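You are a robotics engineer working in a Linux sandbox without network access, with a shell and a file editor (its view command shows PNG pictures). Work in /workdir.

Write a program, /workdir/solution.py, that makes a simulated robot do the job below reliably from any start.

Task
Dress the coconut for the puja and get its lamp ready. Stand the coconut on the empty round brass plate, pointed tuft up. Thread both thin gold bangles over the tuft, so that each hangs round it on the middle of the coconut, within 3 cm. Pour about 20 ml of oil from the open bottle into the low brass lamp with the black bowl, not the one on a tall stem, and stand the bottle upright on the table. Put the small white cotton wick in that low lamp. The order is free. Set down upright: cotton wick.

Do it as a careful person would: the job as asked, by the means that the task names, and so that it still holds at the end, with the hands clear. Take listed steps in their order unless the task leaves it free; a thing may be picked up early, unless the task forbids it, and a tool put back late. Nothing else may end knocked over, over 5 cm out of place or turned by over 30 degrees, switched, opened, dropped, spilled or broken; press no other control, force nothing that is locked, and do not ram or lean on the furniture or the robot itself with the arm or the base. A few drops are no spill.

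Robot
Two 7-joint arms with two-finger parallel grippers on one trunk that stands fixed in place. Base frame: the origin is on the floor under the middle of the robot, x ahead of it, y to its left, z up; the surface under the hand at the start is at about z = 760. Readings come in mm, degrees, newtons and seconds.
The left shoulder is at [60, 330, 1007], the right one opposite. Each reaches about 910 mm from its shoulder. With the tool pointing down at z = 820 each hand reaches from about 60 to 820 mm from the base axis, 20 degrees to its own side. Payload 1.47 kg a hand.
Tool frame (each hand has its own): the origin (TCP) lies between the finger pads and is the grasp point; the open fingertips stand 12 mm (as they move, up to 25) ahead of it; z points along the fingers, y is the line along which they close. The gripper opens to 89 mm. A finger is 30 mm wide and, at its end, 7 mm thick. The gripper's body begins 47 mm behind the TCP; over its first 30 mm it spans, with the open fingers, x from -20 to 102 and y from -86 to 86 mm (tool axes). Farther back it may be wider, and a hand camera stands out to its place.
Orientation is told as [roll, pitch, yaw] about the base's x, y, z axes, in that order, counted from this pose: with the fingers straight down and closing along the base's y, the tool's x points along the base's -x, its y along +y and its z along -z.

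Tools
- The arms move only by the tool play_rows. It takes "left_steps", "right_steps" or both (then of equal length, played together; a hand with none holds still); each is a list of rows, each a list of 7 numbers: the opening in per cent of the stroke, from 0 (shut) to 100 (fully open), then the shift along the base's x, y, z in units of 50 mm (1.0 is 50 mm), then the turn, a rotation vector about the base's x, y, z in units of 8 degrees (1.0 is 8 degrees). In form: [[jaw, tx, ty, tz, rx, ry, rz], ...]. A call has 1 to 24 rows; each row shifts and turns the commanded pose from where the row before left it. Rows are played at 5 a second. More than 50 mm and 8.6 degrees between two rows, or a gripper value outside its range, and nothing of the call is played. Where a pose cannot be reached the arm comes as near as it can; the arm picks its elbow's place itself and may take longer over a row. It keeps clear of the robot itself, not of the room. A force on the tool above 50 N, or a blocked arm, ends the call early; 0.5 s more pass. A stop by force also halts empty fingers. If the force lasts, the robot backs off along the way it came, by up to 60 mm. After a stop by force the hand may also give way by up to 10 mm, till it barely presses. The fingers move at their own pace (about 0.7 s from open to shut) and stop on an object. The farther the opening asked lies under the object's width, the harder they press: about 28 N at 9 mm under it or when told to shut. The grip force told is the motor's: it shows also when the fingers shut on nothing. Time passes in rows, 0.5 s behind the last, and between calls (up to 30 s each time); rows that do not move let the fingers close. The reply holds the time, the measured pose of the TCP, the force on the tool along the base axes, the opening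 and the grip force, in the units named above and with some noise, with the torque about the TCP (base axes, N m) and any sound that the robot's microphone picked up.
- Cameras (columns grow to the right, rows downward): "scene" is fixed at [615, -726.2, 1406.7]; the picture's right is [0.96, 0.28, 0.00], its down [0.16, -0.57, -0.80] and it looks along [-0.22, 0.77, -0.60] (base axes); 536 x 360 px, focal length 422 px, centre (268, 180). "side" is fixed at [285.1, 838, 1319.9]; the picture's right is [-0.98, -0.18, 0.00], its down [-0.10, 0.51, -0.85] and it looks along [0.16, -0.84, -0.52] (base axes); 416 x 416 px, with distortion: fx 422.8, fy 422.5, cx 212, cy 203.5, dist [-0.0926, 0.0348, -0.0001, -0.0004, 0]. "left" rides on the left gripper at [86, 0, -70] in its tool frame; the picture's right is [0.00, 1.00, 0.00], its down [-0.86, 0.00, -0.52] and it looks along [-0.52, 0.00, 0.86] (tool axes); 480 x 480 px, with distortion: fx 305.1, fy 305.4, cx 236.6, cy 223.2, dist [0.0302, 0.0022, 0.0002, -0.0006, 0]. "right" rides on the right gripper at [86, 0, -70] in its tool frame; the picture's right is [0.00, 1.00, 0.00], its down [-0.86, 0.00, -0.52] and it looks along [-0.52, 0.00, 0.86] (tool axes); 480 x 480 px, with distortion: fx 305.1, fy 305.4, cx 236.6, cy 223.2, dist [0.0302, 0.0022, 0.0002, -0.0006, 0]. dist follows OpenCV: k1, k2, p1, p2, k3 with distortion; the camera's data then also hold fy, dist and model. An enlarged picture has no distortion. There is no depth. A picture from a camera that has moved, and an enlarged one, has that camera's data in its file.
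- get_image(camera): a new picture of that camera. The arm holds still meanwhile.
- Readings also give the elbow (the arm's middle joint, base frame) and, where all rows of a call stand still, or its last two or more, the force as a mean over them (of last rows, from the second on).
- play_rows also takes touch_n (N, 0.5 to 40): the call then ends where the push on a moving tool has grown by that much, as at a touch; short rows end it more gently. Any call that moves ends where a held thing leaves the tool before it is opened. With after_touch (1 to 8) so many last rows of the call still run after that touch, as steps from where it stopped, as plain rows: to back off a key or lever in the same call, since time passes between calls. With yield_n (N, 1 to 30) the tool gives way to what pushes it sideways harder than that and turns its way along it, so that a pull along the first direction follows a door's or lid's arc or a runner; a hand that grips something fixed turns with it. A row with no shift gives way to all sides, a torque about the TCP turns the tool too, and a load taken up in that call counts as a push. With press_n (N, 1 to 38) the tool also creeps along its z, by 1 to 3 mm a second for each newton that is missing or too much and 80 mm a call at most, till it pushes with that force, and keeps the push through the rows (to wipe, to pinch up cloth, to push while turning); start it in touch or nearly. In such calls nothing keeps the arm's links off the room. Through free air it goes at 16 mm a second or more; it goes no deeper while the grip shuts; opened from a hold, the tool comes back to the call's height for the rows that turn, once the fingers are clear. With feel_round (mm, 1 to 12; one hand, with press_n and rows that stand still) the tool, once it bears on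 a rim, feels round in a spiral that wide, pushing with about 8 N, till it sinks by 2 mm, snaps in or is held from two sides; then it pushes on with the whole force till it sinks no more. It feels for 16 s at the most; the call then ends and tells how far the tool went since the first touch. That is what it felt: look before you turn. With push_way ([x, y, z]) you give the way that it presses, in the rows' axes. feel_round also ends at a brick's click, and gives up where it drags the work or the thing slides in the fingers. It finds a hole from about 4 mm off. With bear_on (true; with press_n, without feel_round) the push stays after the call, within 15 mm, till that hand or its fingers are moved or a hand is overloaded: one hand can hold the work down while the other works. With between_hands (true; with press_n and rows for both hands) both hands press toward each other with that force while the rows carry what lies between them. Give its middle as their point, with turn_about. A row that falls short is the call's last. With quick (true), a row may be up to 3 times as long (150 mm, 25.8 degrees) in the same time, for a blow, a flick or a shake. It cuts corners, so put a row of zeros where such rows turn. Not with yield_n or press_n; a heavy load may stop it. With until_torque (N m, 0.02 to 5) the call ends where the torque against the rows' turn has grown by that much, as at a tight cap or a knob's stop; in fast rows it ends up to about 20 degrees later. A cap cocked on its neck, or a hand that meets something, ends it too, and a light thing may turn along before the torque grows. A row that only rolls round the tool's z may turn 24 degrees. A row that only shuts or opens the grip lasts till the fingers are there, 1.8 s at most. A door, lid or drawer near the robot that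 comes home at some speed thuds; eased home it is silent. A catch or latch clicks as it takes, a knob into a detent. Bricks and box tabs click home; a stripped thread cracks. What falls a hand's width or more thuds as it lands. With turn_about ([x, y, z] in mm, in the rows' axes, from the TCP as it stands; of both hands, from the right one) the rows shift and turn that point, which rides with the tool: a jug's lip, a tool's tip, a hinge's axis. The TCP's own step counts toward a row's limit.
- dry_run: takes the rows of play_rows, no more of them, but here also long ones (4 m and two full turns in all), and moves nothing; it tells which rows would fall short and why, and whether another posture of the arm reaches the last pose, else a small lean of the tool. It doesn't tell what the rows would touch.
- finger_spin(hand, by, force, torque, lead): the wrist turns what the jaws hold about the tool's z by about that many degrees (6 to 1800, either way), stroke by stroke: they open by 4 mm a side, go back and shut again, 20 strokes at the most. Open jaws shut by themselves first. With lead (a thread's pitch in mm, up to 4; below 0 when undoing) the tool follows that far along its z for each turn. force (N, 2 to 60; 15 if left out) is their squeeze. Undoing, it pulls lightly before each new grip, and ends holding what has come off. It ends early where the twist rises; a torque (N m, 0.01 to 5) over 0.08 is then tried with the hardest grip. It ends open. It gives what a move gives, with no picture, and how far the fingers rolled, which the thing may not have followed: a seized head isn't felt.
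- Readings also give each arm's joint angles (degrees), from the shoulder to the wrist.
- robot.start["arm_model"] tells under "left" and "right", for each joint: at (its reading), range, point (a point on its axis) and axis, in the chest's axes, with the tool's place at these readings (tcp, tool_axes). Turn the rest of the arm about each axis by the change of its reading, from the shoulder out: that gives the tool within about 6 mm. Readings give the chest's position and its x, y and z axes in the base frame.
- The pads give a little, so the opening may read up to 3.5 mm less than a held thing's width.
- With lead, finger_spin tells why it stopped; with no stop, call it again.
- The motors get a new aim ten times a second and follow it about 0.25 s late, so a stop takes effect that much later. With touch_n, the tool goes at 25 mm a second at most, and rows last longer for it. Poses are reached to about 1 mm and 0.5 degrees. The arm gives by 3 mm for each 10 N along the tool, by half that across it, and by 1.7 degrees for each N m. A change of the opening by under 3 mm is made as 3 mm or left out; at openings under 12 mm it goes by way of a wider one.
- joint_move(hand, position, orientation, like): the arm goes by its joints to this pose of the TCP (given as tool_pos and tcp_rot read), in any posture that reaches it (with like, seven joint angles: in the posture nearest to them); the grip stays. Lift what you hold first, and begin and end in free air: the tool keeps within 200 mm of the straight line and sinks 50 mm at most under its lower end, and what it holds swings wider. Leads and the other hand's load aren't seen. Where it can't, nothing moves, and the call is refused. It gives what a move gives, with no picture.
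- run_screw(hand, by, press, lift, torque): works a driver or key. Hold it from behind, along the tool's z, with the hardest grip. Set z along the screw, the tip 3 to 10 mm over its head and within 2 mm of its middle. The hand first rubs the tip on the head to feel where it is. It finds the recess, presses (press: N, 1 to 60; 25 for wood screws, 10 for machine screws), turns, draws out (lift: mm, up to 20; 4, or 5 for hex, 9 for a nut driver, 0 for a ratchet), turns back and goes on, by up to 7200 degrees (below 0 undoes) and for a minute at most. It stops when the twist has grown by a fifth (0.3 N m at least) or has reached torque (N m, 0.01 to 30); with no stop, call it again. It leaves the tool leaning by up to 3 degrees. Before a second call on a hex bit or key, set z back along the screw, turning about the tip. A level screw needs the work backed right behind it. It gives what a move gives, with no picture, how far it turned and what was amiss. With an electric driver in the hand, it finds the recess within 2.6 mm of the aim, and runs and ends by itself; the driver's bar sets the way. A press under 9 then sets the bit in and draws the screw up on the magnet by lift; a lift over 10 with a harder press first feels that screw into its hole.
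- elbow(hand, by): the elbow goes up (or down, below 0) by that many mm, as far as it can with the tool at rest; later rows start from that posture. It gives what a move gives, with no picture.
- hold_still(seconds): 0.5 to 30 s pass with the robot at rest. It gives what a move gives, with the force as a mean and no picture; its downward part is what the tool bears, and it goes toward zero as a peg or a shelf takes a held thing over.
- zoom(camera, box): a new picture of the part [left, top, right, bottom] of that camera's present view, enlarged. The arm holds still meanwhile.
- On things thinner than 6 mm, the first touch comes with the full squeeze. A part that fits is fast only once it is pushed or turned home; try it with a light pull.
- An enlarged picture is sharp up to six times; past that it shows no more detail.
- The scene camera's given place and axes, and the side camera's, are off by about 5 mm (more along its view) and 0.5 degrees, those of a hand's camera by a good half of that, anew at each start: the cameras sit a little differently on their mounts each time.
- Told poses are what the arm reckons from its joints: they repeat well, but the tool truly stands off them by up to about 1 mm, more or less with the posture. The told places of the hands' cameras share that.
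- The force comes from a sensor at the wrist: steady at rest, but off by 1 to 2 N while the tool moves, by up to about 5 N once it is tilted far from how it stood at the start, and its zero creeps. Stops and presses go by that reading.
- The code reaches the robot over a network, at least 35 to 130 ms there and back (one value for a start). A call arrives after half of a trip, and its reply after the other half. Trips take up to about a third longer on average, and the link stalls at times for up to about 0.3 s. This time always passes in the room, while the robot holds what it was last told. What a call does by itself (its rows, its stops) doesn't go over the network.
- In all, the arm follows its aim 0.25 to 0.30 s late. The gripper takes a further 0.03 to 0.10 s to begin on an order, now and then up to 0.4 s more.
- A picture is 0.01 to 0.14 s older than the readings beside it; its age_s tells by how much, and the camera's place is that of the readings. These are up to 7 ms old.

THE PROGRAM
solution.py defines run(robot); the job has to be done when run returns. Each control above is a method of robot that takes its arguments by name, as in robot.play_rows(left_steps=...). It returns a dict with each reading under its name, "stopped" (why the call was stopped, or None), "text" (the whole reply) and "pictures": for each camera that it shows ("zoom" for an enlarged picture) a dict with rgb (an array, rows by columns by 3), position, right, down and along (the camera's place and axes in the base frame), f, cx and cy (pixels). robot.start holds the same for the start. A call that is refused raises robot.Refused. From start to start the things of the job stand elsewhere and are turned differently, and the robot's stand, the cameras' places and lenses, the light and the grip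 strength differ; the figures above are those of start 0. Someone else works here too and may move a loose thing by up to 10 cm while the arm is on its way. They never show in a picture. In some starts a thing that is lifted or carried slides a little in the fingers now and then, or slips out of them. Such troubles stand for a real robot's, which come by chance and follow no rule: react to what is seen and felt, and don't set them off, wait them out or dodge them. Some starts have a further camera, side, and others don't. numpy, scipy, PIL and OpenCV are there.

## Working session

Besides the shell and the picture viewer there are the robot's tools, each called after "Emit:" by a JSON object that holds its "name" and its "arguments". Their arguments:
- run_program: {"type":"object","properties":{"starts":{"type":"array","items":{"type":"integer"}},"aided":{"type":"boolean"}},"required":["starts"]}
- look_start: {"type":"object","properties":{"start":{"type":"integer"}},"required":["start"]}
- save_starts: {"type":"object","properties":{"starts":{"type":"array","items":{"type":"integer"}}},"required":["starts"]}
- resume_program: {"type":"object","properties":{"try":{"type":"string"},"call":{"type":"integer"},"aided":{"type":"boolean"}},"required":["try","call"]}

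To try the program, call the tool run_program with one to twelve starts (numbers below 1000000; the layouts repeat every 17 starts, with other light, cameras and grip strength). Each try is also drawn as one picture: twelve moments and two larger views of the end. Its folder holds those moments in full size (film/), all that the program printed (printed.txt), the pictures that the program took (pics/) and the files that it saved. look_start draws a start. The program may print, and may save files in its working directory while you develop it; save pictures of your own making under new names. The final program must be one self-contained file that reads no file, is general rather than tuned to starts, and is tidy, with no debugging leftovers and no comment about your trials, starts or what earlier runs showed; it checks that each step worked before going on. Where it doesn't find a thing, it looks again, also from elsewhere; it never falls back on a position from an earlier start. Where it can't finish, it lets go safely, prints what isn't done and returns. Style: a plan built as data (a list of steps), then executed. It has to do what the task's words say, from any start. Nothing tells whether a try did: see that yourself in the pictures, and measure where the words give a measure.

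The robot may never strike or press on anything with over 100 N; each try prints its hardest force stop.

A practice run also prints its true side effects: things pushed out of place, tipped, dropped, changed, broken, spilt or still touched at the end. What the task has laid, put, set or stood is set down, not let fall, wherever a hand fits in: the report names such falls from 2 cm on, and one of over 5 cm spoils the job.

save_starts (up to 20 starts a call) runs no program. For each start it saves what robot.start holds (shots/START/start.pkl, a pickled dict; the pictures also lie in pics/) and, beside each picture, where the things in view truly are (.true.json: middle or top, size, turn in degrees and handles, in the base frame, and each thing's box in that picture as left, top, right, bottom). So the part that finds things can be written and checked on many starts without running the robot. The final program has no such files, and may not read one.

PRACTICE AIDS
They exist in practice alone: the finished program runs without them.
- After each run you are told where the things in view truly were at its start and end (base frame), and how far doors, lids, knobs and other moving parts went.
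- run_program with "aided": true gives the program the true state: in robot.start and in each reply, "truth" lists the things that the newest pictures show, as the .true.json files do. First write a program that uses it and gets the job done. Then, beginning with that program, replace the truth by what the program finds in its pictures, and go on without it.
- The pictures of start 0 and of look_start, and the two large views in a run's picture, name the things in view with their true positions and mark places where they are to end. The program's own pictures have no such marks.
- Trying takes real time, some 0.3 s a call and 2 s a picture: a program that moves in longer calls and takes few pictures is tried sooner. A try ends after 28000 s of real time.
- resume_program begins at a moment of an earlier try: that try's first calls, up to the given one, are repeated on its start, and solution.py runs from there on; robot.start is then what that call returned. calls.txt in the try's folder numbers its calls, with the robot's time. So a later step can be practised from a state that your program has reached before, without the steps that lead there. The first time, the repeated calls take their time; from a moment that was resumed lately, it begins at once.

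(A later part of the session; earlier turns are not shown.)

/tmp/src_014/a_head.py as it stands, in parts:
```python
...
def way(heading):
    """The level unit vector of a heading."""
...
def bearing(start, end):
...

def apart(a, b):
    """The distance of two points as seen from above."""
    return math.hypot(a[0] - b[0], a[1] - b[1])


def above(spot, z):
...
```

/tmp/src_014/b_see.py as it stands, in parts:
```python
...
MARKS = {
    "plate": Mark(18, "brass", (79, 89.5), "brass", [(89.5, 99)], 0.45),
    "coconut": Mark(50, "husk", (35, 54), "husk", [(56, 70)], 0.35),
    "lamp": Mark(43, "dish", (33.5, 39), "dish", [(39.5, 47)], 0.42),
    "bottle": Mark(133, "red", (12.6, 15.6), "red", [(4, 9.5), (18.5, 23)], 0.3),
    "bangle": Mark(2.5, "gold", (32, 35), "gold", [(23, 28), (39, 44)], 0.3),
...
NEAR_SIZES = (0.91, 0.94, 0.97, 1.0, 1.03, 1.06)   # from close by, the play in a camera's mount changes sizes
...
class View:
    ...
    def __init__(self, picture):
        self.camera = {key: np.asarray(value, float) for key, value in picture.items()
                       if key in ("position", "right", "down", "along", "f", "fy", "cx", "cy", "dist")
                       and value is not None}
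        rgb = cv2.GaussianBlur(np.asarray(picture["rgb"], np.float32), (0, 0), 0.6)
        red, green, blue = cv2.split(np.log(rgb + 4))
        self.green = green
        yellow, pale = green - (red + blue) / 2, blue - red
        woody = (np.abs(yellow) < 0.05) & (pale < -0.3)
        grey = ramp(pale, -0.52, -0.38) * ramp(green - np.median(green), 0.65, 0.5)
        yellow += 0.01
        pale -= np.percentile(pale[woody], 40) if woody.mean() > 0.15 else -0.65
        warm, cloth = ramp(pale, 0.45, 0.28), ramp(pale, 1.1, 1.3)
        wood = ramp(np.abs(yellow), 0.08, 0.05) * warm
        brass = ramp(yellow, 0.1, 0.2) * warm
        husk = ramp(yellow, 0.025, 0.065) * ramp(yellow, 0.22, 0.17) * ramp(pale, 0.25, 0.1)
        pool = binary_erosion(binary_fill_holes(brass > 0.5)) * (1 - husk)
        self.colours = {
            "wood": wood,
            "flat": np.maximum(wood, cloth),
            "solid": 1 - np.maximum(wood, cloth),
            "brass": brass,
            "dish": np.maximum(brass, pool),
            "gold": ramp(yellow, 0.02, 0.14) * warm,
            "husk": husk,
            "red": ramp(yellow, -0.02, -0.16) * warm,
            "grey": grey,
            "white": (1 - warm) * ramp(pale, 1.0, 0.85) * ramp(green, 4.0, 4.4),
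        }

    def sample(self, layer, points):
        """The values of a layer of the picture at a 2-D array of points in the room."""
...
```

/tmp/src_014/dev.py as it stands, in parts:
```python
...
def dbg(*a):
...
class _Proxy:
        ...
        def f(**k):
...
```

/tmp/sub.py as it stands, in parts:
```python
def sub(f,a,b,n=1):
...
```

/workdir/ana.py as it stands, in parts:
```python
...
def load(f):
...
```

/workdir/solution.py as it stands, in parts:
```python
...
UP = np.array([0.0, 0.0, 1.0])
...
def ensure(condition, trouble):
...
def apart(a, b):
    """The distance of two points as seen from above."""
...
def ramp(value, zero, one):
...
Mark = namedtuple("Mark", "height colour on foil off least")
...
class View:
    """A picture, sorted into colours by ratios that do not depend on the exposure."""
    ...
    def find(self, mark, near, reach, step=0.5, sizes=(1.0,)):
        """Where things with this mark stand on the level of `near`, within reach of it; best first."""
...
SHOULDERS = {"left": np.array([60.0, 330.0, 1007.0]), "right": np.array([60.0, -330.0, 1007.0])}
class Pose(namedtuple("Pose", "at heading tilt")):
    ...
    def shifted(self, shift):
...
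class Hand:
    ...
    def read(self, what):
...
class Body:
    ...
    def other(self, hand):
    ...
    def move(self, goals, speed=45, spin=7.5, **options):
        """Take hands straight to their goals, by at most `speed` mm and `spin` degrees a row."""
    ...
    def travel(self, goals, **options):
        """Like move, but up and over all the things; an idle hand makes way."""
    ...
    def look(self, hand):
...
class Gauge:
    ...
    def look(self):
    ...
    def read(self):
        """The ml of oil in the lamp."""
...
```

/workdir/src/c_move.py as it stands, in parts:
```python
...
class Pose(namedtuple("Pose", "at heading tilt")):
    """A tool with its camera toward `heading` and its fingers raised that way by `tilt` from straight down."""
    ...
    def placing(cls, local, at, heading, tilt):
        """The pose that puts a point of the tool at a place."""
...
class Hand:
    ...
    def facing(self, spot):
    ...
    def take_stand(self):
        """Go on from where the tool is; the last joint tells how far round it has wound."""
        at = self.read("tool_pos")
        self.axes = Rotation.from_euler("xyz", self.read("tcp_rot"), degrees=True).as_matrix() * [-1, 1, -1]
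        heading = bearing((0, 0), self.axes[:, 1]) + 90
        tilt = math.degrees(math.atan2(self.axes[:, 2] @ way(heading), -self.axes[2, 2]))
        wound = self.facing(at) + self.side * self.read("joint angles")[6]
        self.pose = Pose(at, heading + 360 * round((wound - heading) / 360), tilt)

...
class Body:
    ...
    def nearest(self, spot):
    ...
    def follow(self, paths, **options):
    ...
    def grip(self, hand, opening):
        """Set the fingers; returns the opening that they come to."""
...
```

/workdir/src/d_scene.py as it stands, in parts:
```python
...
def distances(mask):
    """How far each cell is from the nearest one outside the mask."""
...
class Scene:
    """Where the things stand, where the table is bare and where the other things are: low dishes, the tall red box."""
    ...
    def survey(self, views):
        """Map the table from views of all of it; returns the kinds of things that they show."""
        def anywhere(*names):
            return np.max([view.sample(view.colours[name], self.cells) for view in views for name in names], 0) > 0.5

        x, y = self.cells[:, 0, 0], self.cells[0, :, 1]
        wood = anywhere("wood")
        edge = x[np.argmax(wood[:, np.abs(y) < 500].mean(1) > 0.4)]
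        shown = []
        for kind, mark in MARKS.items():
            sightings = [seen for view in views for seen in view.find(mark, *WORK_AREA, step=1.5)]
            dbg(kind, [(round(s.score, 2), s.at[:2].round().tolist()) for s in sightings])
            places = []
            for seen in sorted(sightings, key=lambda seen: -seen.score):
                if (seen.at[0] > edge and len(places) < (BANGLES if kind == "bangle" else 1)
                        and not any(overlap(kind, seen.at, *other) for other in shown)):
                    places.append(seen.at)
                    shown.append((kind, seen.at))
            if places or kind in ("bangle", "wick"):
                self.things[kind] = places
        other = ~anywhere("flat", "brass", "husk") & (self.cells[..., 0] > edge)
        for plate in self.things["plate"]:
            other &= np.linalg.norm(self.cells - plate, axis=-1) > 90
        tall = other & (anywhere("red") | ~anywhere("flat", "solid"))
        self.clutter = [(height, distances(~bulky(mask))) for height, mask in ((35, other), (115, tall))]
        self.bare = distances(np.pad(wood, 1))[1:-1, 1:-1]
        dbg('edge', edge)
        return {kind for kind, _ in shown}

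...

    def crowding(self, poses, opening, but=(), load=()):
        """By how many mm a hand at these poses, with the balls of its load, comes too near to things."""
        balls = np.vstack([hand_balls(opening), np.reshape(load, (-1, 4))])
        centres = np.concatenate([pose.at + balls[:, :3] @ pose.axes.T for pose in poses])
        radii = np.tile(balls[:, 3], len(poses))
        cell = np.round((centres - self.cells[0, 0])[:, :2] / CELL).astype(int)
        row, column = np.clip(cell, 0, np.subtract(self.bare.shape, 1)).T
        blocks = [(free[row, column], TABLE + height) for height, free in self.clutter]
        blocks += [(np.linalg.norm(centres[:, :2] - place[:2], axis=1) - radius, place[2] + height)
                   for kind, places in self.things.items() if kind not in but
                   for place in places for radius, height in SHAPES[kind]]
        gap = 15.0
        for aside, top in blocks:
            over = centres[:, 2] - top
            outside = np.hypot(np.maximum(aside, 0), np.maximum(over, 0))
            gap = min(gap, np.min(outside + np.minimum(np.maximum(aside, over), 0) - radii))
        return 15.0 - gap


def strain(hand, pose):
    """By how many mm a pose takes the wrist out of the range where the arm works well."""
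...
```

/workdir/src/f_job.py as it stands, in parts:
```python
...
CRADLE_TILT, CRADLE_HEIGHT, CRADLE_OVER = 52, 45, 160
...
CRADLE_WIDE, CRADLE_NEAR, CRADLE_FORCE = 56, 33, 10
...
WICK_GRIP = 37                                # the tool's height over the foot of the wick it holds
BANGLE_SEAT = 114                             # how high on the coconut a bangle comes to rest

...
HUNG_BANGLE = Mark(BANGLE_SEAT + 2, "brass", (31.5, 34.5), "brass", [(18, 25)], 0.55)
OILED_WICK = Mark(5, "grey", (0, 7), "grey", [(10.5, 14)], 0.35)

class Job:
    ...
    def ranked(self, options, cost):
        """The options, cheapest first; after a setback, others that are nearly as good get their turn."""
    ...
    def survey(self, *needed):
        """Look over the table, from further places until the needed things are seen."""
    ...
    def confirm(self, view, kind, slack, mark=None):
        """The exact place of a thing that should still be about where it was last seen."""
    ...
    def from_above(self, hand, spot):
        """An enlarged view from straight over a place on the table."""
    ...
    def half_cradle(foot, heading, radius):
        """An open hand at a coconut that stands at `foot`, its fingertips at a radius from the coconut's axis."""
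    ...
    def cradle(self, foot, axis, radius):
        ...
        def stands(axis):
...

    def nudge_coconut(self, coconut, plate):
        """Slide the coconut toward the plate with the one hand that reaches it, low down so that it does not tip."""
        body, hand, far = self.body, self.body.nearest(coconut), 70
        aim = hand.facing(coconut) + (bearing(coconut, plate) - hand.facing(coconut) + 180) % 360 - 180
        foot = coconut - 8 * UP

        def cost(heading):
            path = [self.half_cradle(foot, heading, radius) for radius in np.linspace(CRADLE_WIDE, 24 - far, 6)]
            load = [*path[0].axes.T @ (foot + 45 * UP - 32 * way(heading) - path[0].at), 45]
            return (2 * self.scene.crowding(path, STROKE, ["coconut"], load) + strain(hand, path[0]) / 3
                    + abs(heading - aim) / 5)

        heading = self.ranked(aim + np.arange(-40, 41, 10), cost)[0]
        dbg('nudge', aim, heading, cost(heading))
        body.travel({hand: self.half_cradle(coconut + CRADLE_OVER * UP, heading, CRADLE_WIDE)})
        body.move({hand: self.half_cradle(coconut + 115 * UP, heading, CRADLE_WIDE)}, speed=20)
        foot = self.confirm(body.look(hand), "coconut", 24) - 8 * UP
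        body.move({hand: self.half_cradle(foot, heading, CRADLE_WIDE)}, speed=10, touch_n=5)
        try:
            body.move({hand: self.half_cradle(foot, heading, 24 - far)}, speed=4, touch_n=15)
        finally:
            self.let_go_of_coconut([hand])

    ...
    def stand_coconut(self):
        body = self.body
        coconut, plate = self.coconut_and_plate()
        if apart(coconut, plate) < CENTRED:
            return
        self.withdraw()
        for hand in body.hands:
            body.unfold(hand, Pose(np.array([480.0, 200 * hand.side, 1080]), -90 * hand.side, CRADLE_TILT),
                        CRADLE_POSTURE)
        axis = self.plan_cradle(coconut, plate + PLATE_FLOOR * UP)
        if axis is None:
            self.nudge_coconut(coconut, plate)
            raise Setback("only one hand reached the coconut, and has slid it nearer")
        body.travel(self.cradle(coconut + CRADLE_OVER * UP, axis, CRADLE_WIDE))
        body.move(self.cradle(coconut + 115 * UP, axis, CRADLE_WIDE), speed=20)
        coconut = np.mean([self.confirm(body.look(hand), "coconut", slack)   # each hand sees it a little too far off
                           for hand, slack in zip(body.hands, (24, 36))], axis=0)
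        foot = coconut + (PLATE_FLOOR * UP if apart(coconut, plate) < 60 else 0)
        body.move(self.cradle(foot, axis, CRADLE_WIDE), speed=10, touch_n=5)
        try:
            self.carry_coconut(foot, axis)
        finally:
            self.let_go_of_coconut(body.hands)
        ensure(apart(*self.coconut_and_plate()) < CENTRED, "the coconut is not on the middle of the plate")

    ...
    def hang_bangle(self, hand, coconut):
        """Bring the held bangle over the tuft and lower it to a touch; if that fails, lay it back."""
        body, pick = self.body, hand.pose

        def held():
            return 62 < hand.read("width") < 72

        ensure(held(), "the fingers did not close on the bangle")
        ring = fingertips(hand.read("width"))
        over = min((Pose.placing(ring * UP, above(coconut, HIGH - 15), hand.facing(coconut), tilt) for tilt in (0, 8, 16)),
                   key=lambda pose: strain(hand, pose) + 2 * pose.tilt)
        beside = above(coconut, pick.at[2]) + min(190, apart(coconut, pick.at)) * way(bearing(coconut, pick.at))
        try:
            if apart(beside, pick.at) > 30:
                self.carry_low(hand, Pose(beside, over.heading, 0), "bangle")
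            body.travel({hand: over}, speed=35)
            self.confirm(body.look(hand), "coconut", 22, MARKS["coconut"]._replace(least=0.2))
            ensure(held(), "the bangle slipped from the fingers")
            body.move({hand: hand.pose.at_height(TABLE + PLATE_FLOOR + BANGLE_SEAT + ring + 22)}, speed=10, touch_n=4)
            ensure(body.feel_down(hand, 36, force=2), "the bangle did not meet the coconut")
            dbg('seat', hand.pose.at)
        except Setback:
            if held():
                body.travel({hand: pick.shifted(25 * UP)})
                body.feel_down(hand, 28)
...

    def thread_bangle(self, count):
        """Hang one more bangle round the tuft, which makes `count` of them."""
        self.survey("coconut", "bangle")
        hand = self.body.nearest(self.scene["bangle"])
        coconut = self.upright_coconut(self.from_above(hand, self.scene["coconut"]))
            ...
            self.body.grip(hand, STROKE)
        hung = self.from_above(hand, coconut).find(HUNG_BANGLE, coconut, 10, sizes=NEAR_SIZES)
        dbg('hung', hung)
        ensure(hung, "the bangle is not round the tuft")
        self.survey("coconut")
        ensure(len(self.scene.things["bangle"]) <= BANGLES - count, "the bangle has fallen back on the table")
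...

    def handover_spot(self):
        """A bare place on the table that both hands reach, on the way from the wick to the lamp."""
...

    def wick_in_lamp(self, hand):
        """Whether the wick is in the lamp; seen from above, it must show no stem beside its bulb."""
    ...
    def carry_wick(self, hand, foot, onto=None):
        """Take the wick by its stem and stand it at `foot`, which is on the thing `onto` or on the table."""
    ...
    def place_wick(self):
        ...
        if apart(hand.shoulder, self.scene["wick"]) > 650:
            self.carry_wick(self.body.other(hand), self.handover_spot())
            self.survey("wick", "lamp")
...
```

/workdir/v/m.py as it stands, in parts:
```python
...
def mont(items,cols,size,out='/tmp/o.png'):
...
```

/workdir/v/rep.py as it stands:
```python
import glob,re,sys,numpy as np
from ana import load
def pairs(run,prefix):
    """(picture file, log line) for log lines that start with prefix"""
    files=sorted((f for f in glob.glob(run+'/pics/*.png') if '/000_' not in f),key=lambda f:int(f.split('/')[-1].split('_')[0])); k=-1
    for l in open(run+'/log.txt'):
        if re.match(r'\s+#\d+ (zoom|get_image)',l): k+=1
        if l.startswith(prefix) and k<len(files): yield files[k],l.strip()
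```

```bash
cd /workdir; diff runs/016_start31/solution.py runs/017_start100/solution.py | head -150; grep -B8 -m1 'SETBACK thread the second' runs/016_start31/log.txt | cut -c1-330; cat runs/016_start31/printed.txt; cat hooks/nudge.py
```

```text
568,569c568,569
<         """The exact place of a thing that should still be where it was last seen."""
<         known = self.scene[kind]
---
>         """The exact place of a thing that should still be about where it was last seen."""
>         known, slack = self.scene[kind], slack + 1.5 * self.setbacks
796c796
<         foot = self.confirm(body.look(hand), "coconut", 20) - 8 * UP
---
>         foot = self.confirm(body.look(hand), "coconut", 24) - 8 * UP
843c843,844
<         coconut = np.mean([self.confirm(body.look(hand), "coconut", 20) for hand in body.hands], axis=0)
---
>         coconut = np.mean([self.confirm(body.look(hand), "coconut", slack)   # each hand sees it a little too far off
>                            for hand, slack in zip(body.hands, (24, 36))], axis=0)
914,915c915,916
<         for opening in (78, 0):
<             body.move({hand: hand.pose.shifted(2.5 * UP)})
---
>         for rise, opening in ((4, 78), (1.5, 0)):
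>             body.play({hand: [hand.pose.shifted(rise * UP)]})
1098,1107d1098
< 
< def _n(job):
<     job.survey("coconut", "plate")
<     c, p = job.coconut_and_plate()
<     job.withdraw()
<     for hand in job.body.hands:
<         job.body.unfold(hand, Pose(np.array([480.0, 200 * hand.side, 1080]), -90 * hand.side, CRADLE_TILT), CRADLE_POSTURE)
<     job.nudge_coconut(c, p)
<     dbg('NUDGED', c, job.coconut_and_plate())
< PLAN[:] = ([] if 0 else [Step('nudge', _n, {}, 2)]) + PLAN[1:4] + PLAN[5:]
    #212 t342.2 2 r [403.3, -271.3, 812.8] F [0.2, 0.3, 0.4] w 66.6 J [-38, -9, 49, 153, 13, 34, -10]
    #213 t347.0 21 r [486.7, 105.5, 812.2] F [0.2, 0.0, 0.3] w 66.6 J [11, 47, 46, 90, -38, 60, 14]
    #214 t349.2 8 r [486.1, 106.1, 964.7] F [0.2, 0.2, 0.5] w 66.6 J [10, 38, 52, 78, -30, 78, 9]
    #215 t351.4 9 l [372.1, 665.1, 1142.6] F [0.1, -0.1, -0.6] w 88.3 J [-41, -21, -16, 119, 28, 62, -67] r [521.1, 274.4, 967.7] F [0.5, 0.6, -0.3] w 66.6 J [46, 67, 40, 21, -38, 82, 6] right hand out of reach, approached as far as the arm can: row 8 (row 8: the arm is stretched; short by 8.0 mm and 1.0 degrees)
    #216 t356.0 20 r [403.3, -271.7, 965.5] F [0.4, 0.3, 0.5] w 66.6 J [-10, -24, 18, 140, 8, 64, -7]
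    #217 t358.8 11 r [403.2, -271.2, 803.1] F [0.4, -0.1, 0.4] w 66.6 J [-11, -5, 21, 154, 4, 31, -3]
    #218 t362.7 19 r [402.5, -271.2, 779.9] F [0.2, 0.2, 1.1] w 66.6 J [-11, 0, 21, 154, 1, 26, -1] STOP stopped in row 17 (right hand): the force on the tool changed by as much as was asked; the commanded pose now 
    #219 t364.0 1 r [402.4, -271.2, 779.9] F [0.0, 0.1, 0.9] w 88.3 J [-11, 0, 21, 154, 1, 26, -1]
SETBACK thread the second bangle a pose is out of reach
stand the coconut on the plate: the coconut is not where it was
stand the coconut on the plate: the coconut is not where it was
stand the coconut on the plate: the coconut is not where it was
stand the coconut on the plate: the coconut is not where it was
stand the coconut on the plate: the coconut is not where it was
stand the coconut on the plate: the coconut is not where it was
stand the coconut on the plate: the coconut is not where it was
stand the coconut on the plate: the coconut is not where it was
thread the second bangle: a pose is out of reach
thread the second bangle: a pose is out of reach
thread the second bangle: a pose is out of reach
thread the second bangle: a pose is out of reach
thread the second bangle: stopped in row 1 (right hand): the held thing left the tool; the commanded pose is now the measured one
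thread the second bangle: a pose is out of reach
Not done: stand the coconut on the plate; thread the second bangle
def _n(job):
    job.survey("coconut", "plate")
    c, p = job.coconut_and_plate()
    job.withdraw()
    for hand in job.body.hands:
        job.body.unfold(hand, Pose(np.array([480.0, 200 * hand.side, 1080]), -90 * hand.side, CRADLE_TILT), CRADLE_POSTURE)
    job.nudge_coconut(c, p)
    dbg('NUDGED', c, job.coconut_and_plate())
PLAN[:] = ([] if 0 else [Step('nudge', _n, {}, 2)]) + PLAN[1:4] + PLAN[5:]
```

```bash
cd /workdir; python3 - <<'E'
import sys; sys.path[:0]=['/workdir','/workdir/v']
from rep import pairs
from m import mont
p=list(pairs('runs/017_start110','confirm plate'))[-1:]+list(pairs('runs/017_start110','hung'))[:1]+list(pairs('runs/017_start110','spokes'))[-2:]
print(p)
mont([(f,f[-14:]) for f,l in p],2,640)
E
cat ana.py | head -40
```

```text
[('runs/017_start110/pics/384_zoom.png', 'confirm plate [495.  33. 760.] [Sighting(score=0.8547297716140747, at=array([497.5,  31. , 760. ]))]'), ('runs/017_start110/pics/244_zoom.png', 'hung [Sighting(score=0.8629238605499268, at=array([500. ,  34.5, 760. ]))]'), ('runs/017_start110/pics/220_zoom.png', 'spokes 2.6511803'), ('runs/017_start110/pics/386_zoom.png', 'spokes 2.3093681')]
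import json,glob,numpy as np,cv2
from PIL import Image
def load(f):
    p=json.load(open(f[:-4]+'.json')); p={k:(np.array(v) if isinstance(v,list) else v) for k,v in p.items()}
    p['rgb']=np.array(Image.open(f).convert('RGB')); return p
def project(p,X):
    d=np.asarray(X,float)-p['position']; z=d@p['along']; x=d@p['right']/z; y=d@p['down']/z
    if p.get('dist') is not None:
        k1,k2,p1,p2,k3=p['dist']; r2=x*x+y*y; g=1+k1*r2+k2*r2*r2+k3*r2**3
        x,y=x*g+2*p1*x*y+p2*(r2+2*x*x),y*g+p1*(r2+2*y*y)+2*p2*x*y
    return np.stack([p['cx']+p['f']*x,p['cy']+p.get('fy',p['f'])*y],-1)
def sample(p,X,img=None):
    uv=project(p,X).astype(np.float32); sh=uv.shape[:-1]; uv=uv.reshape(sh[0],-1,2)
    im=(p['rgb'] if img is None else img).astype(np.float32)
    o=cv2.remap(im,uv[...,0],uv[...,1],cv2.INTER_LINEAR); return o.reshape(sh+im.shape[2:])
def ray(p,u,v):
    d=p['along']+p['right']*(u-p['cx'])/p['f']+p['down']*(v-p['cy'])/p['f']; return d
```

View /tmp/o.png

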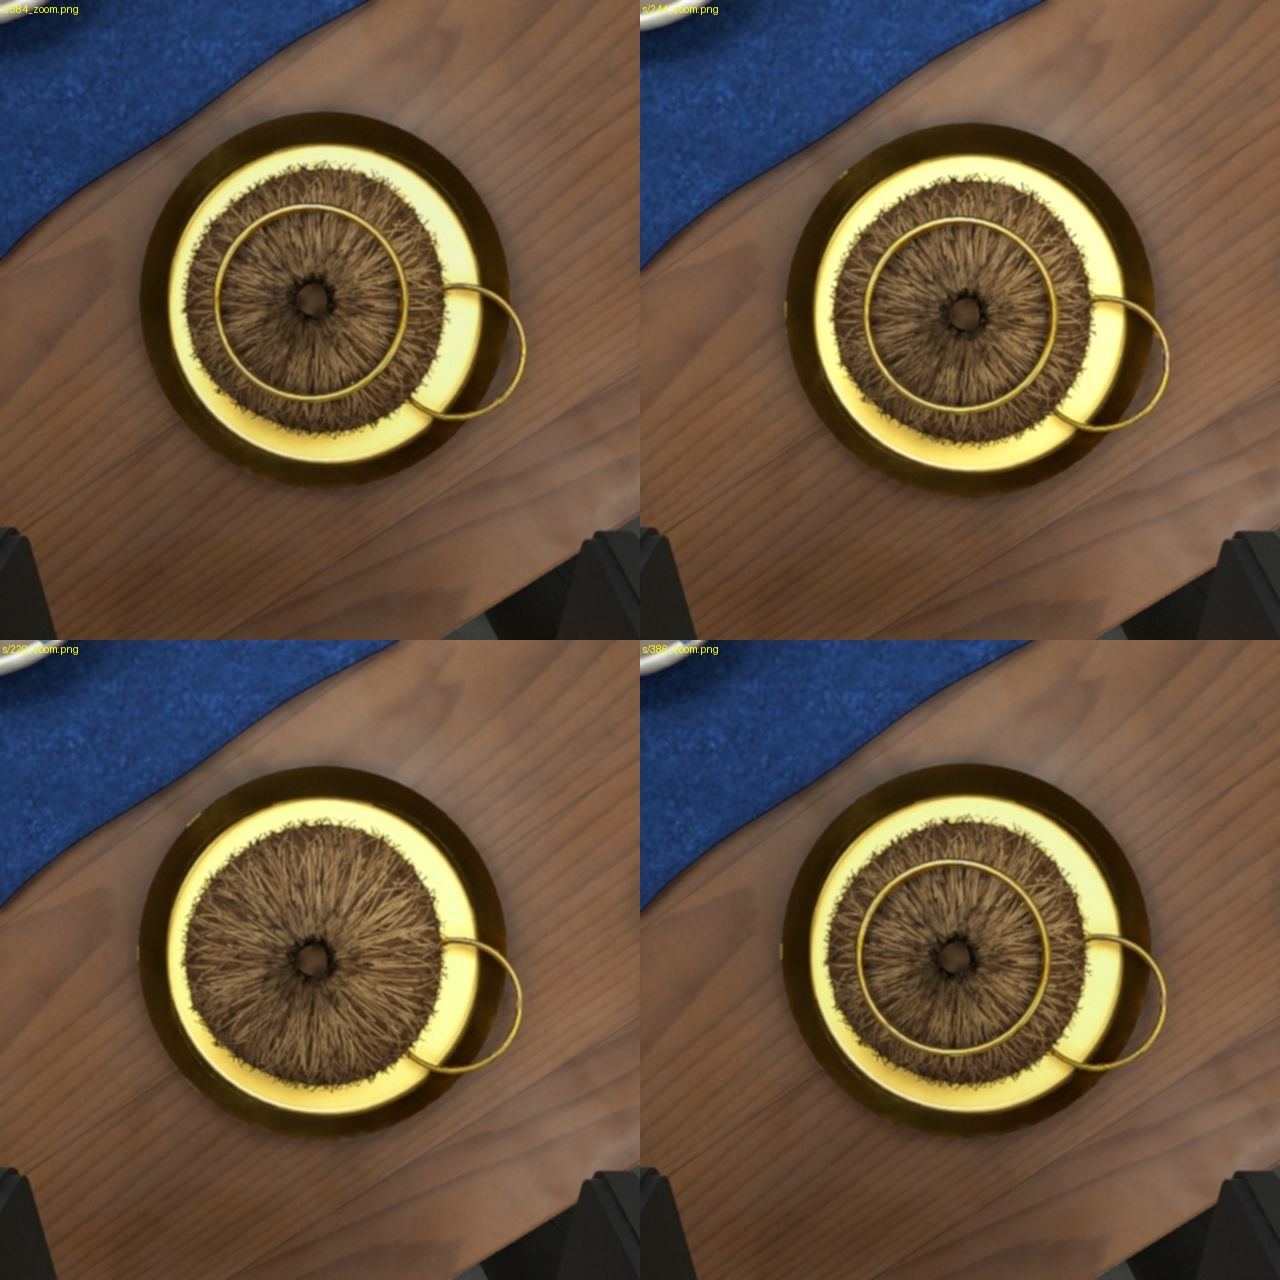

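```bash
cd /workdir; cat > /tmp/st.py <<'E'
import sys,glob,re; sys.path[:0]=['/workdir','/workdir/v']
import numpy as np,cv2
from rep import pairs
from ana import load
import solution as S
from multiprocessing import Pool
def glint(v,k=13):
    g=v.green
    return S.ramp(cv2.morphologyEx(g,cv2.MORPH_TOPHAT,np.ones((k,k),np.uint8)),0.2,0.5)*v.colours['brass']
M=S.Mark(15,'glint',(31,34.5),'glint',[(24,28),(38,42)],0.02)
def one(a):
    f,l=a
    m=re.search(r'at=array\(\[ *([-\d.]+) *, *([-\d.]+)',l)
    if not m: return None
    c=np.array([float(m[1]),float(m[2]),760])
    v=S.View(load(f)); v.colours['glint']=glint(v)
    r=[(round(s.score,2),round(S.apart(s.at,c))) for s in v.find(M,c,105,1.0,(0.97,1.0,1.03))]
    return f,[x for x in r if x[1]<110][:2]
if __name__=='__main__':
    items=[x for r in sorted(glob.glob('runs/01[4-7]_*')) for x in pairs(r,'hung')]
    R=[x for x in Pool(8).map(one,items) if x]
    for x in sorted(R,key=lambda x:-(x[1][0][0] if x[1] else 0))[:14]: print(x)
    print(len(R))
E
python3 /tmp/st.py
```

```text
('runs/017_start110/pics/244_zoom.png', [(0.31, 73), (0.11, 37)])
('runs/017_start101/pics/270_zoom.png', [(0.17, 16), (0.09, 100)])
('runs/014_start32/pics/406_zoom.png', [(0.15, 18), (0.1, 34)])
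('runs/017_start105/pics/270_zoom.png', [(0.15, 17), (0.09, 100)])
('runs/017_start106/pics/255_zoom.png', [(0.15, 16), (0.08, 99)])
('runs/017_start108/pics/214_zoom.png', [(0.15, 39), (0.14, 38)])
('runs/014_start33/pics/378_zoom.png', [(0.14, 38), (0.12, 39)])
('runs/014_start35/pics/369_zoom.png', [(0.14, 17), (0.06, 77)])
('runs/014_start37/pics/411_zoom.png', [(0.14, 15), (0.07, 98)])
('runs/014_start29/pics/402_zoom.png', [(0.13, 39), (0.1, 16)])
('runs/014_start30/pics/486_zoom.png', [(0.13, 37), (0.09, 99)])
('runs/014_start36/pics/412_zoom.png', [(0.13, 18), (0.11, 101)])
('runs/014_start38/pics/407_zoom.png', [(0.13, 13), (0.06, 76)])
('runs/014_start39/pics/371_zoom.png', [(0.13, 39), (0.12, 14)])
49
```

```bash
cd /workdir; cp -r src src_017; cat v/sub.py; cat > /tmp/e1.py <<'E'
import sys; sys.path.insert(0,'/workdir/v')
from sub import sub
B='src/b_see.py'; F='src/f_job.py'; D='src/d_scene.py'
sub(B,'''            "dish": np.maximum(brass, pool),
''','''            "dish": np.maximum(brass, pool),
            "glint": brass * ramp(cv2.morphologyEx(green, cv2.MORPH_TOPHAT, np.ones((13, 13))), 0.2, 0.5),
''')
sub(F,'''OILED_WICK =''','''STRAY_BANGLE = Mark(15, "glint", (31, 34.5), "glint", [(24, 28), (38, 42)], 0.17)
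OILED_WICK =''')
sub(F,'''BANGLE_SEAT = 114 ''','''HOOK_TILT, HOOK_CORNER = 50, np.array([-15.0, 0.0, 25.0])   # the lower corner of the shut fingertips
BANGLE_SEAT = 114 ''')
# staged descent
sub(F,'''    def nudge_coconut(self, coconut, plate):''','''    def sink_beside_coconut(self, stands):
        """Bring the hands from over the coconut down beside its tuft, seeing at each stage that it is still there."""
        body = self.body
        body.travel({hand: pose.shifted(CRADLE_OVER * UP) for hand, pose in stands.items()})
        for height in (CRADLE_OVER - 15, CRADLE_OVER - 30, CRADLE_OVER - 45):
            known = self.scene["coconut"]
            ensure(any(body.look(hand).find(MARKS["coconut"]._replace(least=0.25), known, 22, 1.0, NEAR_SIZES)
                       for hand in stands), "the coconut is not where it was")
            body.move({hand: pose.shifted(height * UP) for hand, pose in stands.items()}, speed=15)

    def nudge_coconut(self, coconut, plate):''')
sub(F,'''        body.travel({hand: self.half_cradle(coconut + CRADLE_OVER * UP, heading, CRADLE_WIDE)})
        body.move({hand: self.half_cradle(coconut + 115 * UP, heading, CRADLE_WIDE)}, speed=20)
''','''        self.sink_beside_coconut({hand: self.half_cradle(coconut, heading, CRADLE_WIDE)})
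''')
sub(F,'''        body.travel(self.cradle(coconut + CRADLE_OVER * UP, axis, CRADLE_WIDE))
        body.move(self.cradle(coconut + 115 * UP, axis, CRADLE_WIDE), speed=20)
''','''        self.sink_beside_coconut(self.cradle(coconut, axis, CRADLE_WIDE))
''')
# bare spot
old=open(F).read(); i=old.index('    def handover_spot'); j=old.index('    def wick_in_lamp')
open(F,'w').write(old[:i]+old[j:])
sub(F,'''self.carry_wick(self.body.other(hand), self.handover_spot())''','''spot = self.scene.bare_spot(self.body.hands, self.scene["wick"], self.scene["lamp"])
            self.carry_wick(self.body.other(hand), spot)''')
sub(D,'''    def crowding(self''','''    def bare_spot(self, hands, near, toward):
        """A bare place with room round it that these hands reach, near one place and on the way toward another."""
        def distance(place):
            return np.linalg.norm(self.cells[..., :2] - place[:2], axis=-1)

        cost = distance(near) + 0.5 * distance(toward) + 40 * np.maximum(55 - self.bare, 0)
        for hand in hands:
            cost += 10 * np.maximum(distance(hand.shoulder) - 590, 0)
        for place in self.things["coconut"] + self.things["bottle"] + self.things["lamp"]:
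            cost += 10 * np.maximum(160 - distance(place), 0)
        return self.cells[np.unravel_index(cost.argmin(), cost.shape)]

    def crowding(self''')
E
python3 /tmp/e1.py; python3 build.py; cat > /tmp/bs.py <<'E'
import sys,glob; sys.path[:0]=['/workdir','/workdir/v']
import numpy as np,cv2
from rep import pairs
from ana import load,sample
from m import mont
import solution as S
from multiprocessing import Pool
class H:
    def __init__(s,n): s.shoulder=S.SHOULDERS[n]
def one(r):
    files=sorted((f for f in glob.glob(r+'/pics/*.png') if '/000_' not in f),key=lambda f:int(f.split('/')[-1].split('_')[0]))
    t=[f for f,l in pairs(r,'table')]
    if not t: return None
    k=files.index(t[0])
    while not files[k].endswith('right.png'): k-=1
    P=[load(f) for f in files[k-1:k+1]]; sc=S.Scene(); sc.survey([S.View(p) for p in P])
    img=np.maximum(*[sample(p,sc.cells) for p in P]).astype(np.uint8); img=cv2.resize(img,None,fx=2.5,fy=2.5)
    px=lambda p:tuple(int(v) for v in ((p-sc.cells[0,0])[1::-1]/2))
    c=sc['coconut']
    for b in sc.things['bangle']:
        h=H('left' if b[1]>0 else 'right'); s=sc.bare_spot([h],c,b)
        cv2.line(img,px(b),px(s),(0,255,0),1); cv2.line(img,px(s),px(c),(255,0,0),1); cv2.circle(img,px(s),17,(255,255,255),1)
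    return img[::-1,::-1][:,60:-60]
if __name__=='__main__':
    seen={}
    for r in sorted(glob.glob('runs/01[347]_*')): 
        if '103' not in r: seen[int(r.split('start')[1])%17]=r
    R=[x for x in Pool(8).map(one,[seen[k] for k in sorted(seen)]) if x is not None]
    R+= [R[0]*0]*(-len(R)%3)
    cv2.imwrite('/tmp/o.png',np.vstack([np.hstack(R[i:i+3]) for i in range(0,len(R),3)])[...,::-1])
E
python3 /tmp/bs.py
```

```text
def sub(f,a,b,n=1):
    s=open(f).read(); assert s.count(a)==n,(f,a,s.count(a)); open(f,'w').write(s.replace(a,b))
1108 lines
```

View /tmp/o.png

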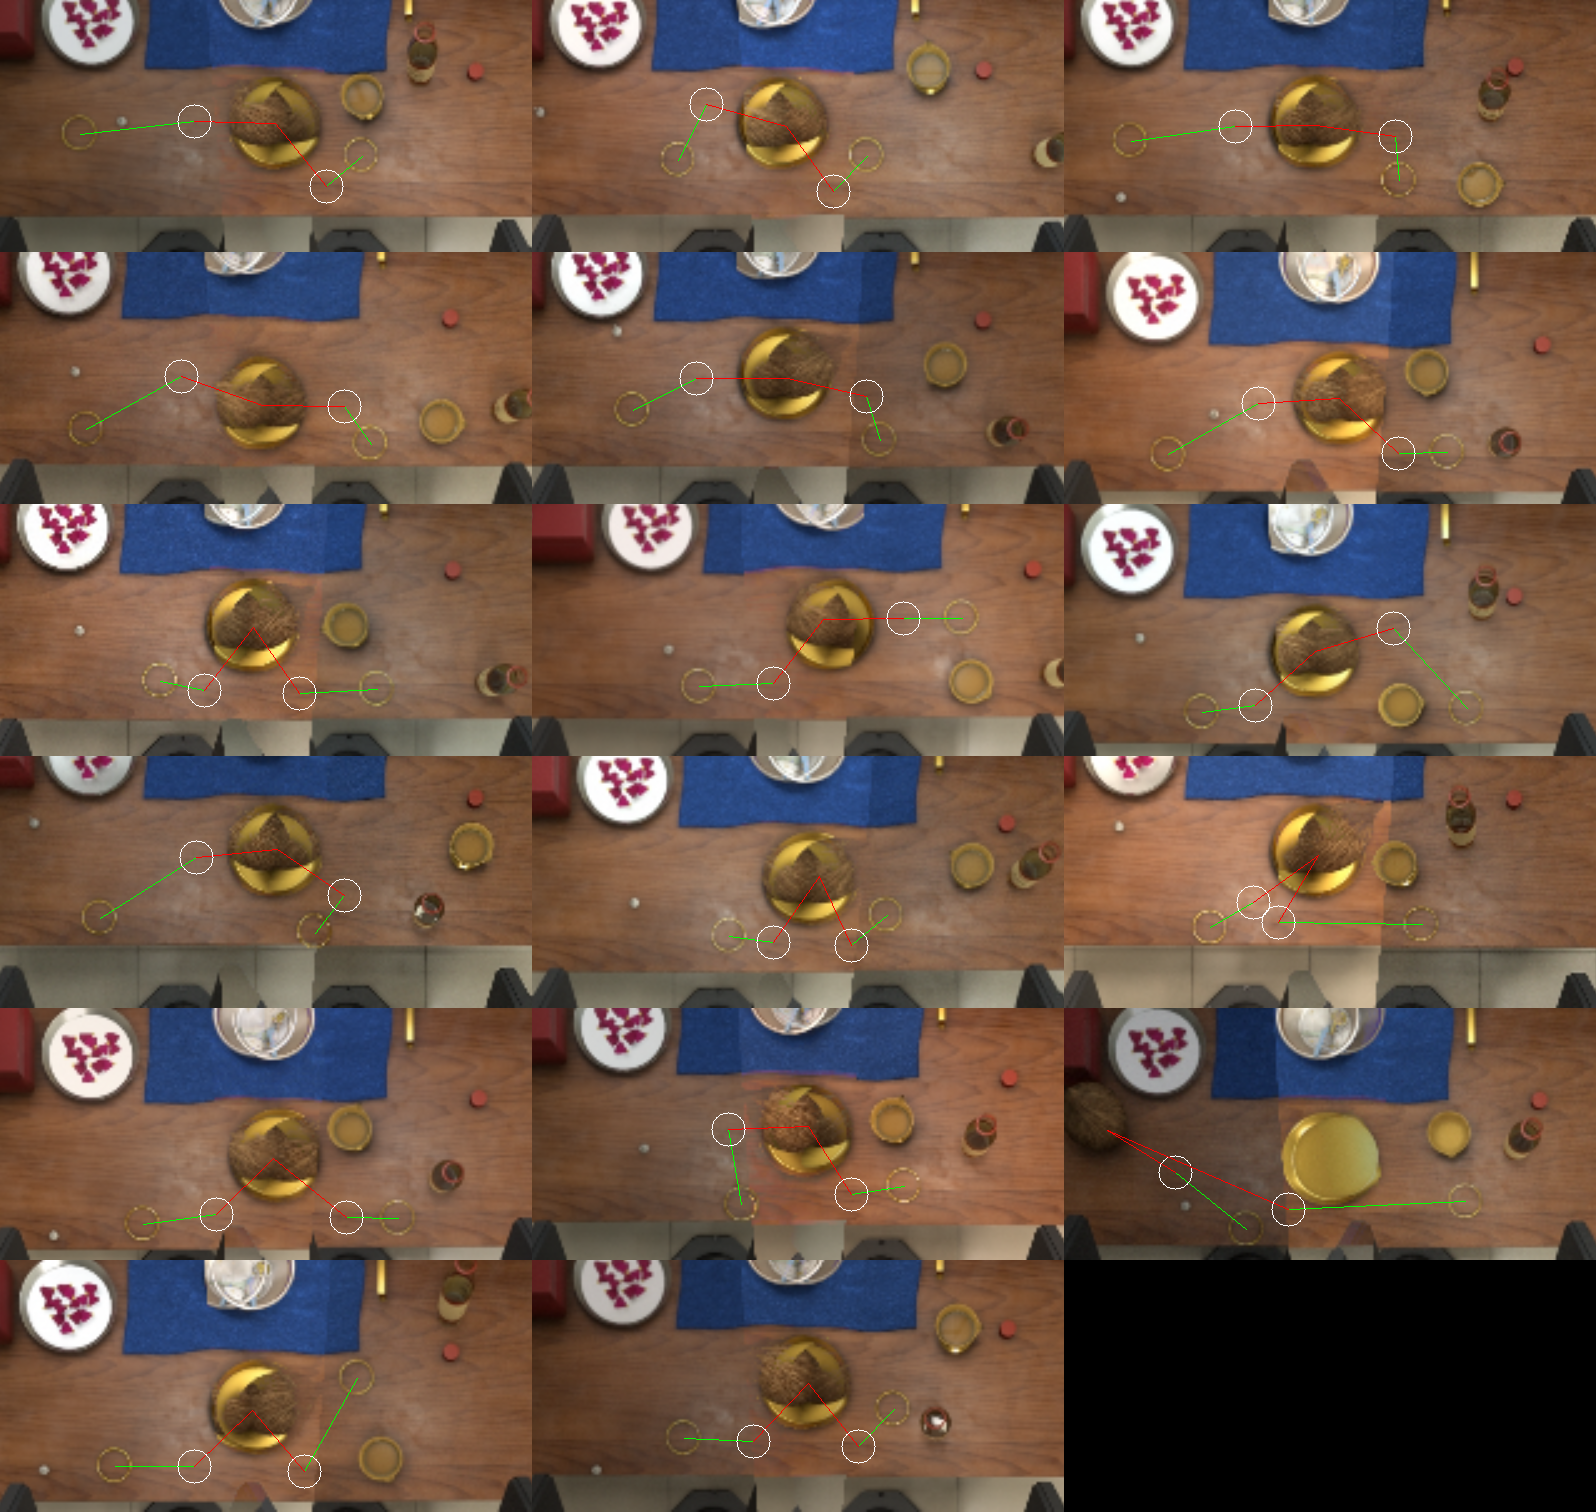

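```bash
cd /workdir; cat > /tmp/e2.py <<'E'
import sys; sys.path.insert(0,'/workdir/v')
from sub import sub
B='src/b_see.py'; F='src/f_job.py'; D='src/d_scene.py'
sub(D,'''        self.bare = distances(np.pad(wood, 1))[1:-1, 1:-1]
''','''        for bangle in self.things["bangle"]:
            wood |= np.linalg.norm(self.cells - bangle, axis=-1) < 48
        self.bare = distances(np.pad(wood, 1))[1:-1, 1:-1]
''')
sub(D,'''        cost = distance(near) + 0.5 * distance(toward) + 40 * np.maximum(55 - self.bare, 0)
''','''        cost = distance(near) + 0.5 * distance(toward) + np.interp(self.bare, [0, 55, 95], [2300, 100, 0])
''')
sub(F,'''        beside = above(coconut, pick.at[2]) + min(190, apart(coconut, pick.at)) * way(bearing(coconut, pick.at))
        try:
            if apart(beside, pick.at) > 30:
''','''        beside = above(self.scene.bare_spot([hand], coconut, pick.at), pick.at[2])
        try:
            if apart(beside, pick.at) > 30:   # raised over bare table, a bangle that slips is easy to take up again
''')
sub(F,'''    def thread_bangle(self, count):
        """Hang one more bangle round the tuft, which makes `count` of them."""
        self.survey("coconut", "bangle")
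''','''    def stray_bangle(self, view):
        """Where a bangle lies that has fallen on the plate, beside the coconut; None if there is none."""
        plate = self.scene["plate"]
        found = [seen for seen in view.find(STRAY_BANGLE, plate, 110, 1.0, NEAR_SIZES) if 50 < apart(seen.at, plate) < 110]
        dbg('stray', found)
        return found[0].at if found else None

    def clear_plate(self):
        """Hook a bangle that lies on the plate with the shut fingertips and draw it over the rim onto the table."""
        body = self.body
        view = self.from_above(body.nearest(self.scene["plate"]), self.scene["plate"])
        plate, bangle = self.confirm(view, "plate", 40), self.stray_bangle(view)
        if bangle is None:
            return
        outward = bearing(plate, bangle)
        line = [plate + radius * way(outward) + np.interp(radius, [97, 111], [20, 2]) * UP
                for radius in np.arange(apart(plate, bangle) + 14, 165, 3)]
        options = [(hand, [Pose.placing(HOOK_CORNER, at, near_heading(outward + turn, hand.facing(plate)), HOOK_TILT)
                           for at in line]) for hand in body.hands for turn in (-125, -110, -95, 95, 110, 125)]

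        def cost(option):
            hand, path = option
            return (3 * self.scene.crowding(path[::4], 0, ["plate"]) + max(strain(hand, pose) for pose in path)
                    + abs(path[0].heading - hand.facing(plate)) / 10)

        hand, path = self.ranked(options, cost)[0]
        dbg('hook', hand.name, path[0], cost((hand, path)), self.scene.crowding(path[::4], 0, ["plate"]))
        body.grip(hand, 0)
        body.travel({hand: path[0].shifted(25 * UP)})
        body.move({hand: path[0]}, speed=6, touch_n=3)
        body.follow({hand: path}, touch_n=8)
        body.move({hand: hand.pose.shifted(40 * UP - 10 * way(outward))}, speed=8)

    def thread_bangle(self, count):
        """Hang one more bangle round the tuft, which makes `count` of them."""
        self.survey("coconut", "plate")
        if not self.scene.things["bangle"]:
            self.clear_plate()
            self.survey("coconut", "bangle")
''')
sub(F,'''        hung = self.from_above(hand, coconut).find(HUNG_BANGLE, coconut, 10, sizes=NEAR_SIZES)
        dbg('hung', hung)
        ensure(hung, "the bangle is not round the tuft")
''','''        view = self.from_above(hand, coconut)
        hung = view.find(HUNG_BANGLE, coconut, 10, sizes=NEAR_SIZES)
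        dbg('hung', hung)
        ensure(hung and self.stray_bangle(view) is None, "the bangle is not round the tuft")
''')
sub(F,'''aim = hand.facing(coconut) + (bearing(coconut, plate) - hand.facing(coconut) + 180) % 360 - 180''','''aim = near_heading(bearing(coconut, plate), hand.facing(coconut))''')
sub('src/c_move.py','''Pose(at, heading + 360 * round((wound - heading) / 360), tilt)''','''Pose(at, near_heading(heading, wound), tilt)''')
sub('src/a_head.py','''def apart(a, b):''','''def near_heading(heading, other):
    """The same heading, told within half a turn of another."""
    return heading + 360 * round((other - heading) / 360)


def apart(a, b):''')
E
python3 /tmp/e2.py; python3 build.py; python3 /tmp/bs.py
```

```text
1152 lines
```

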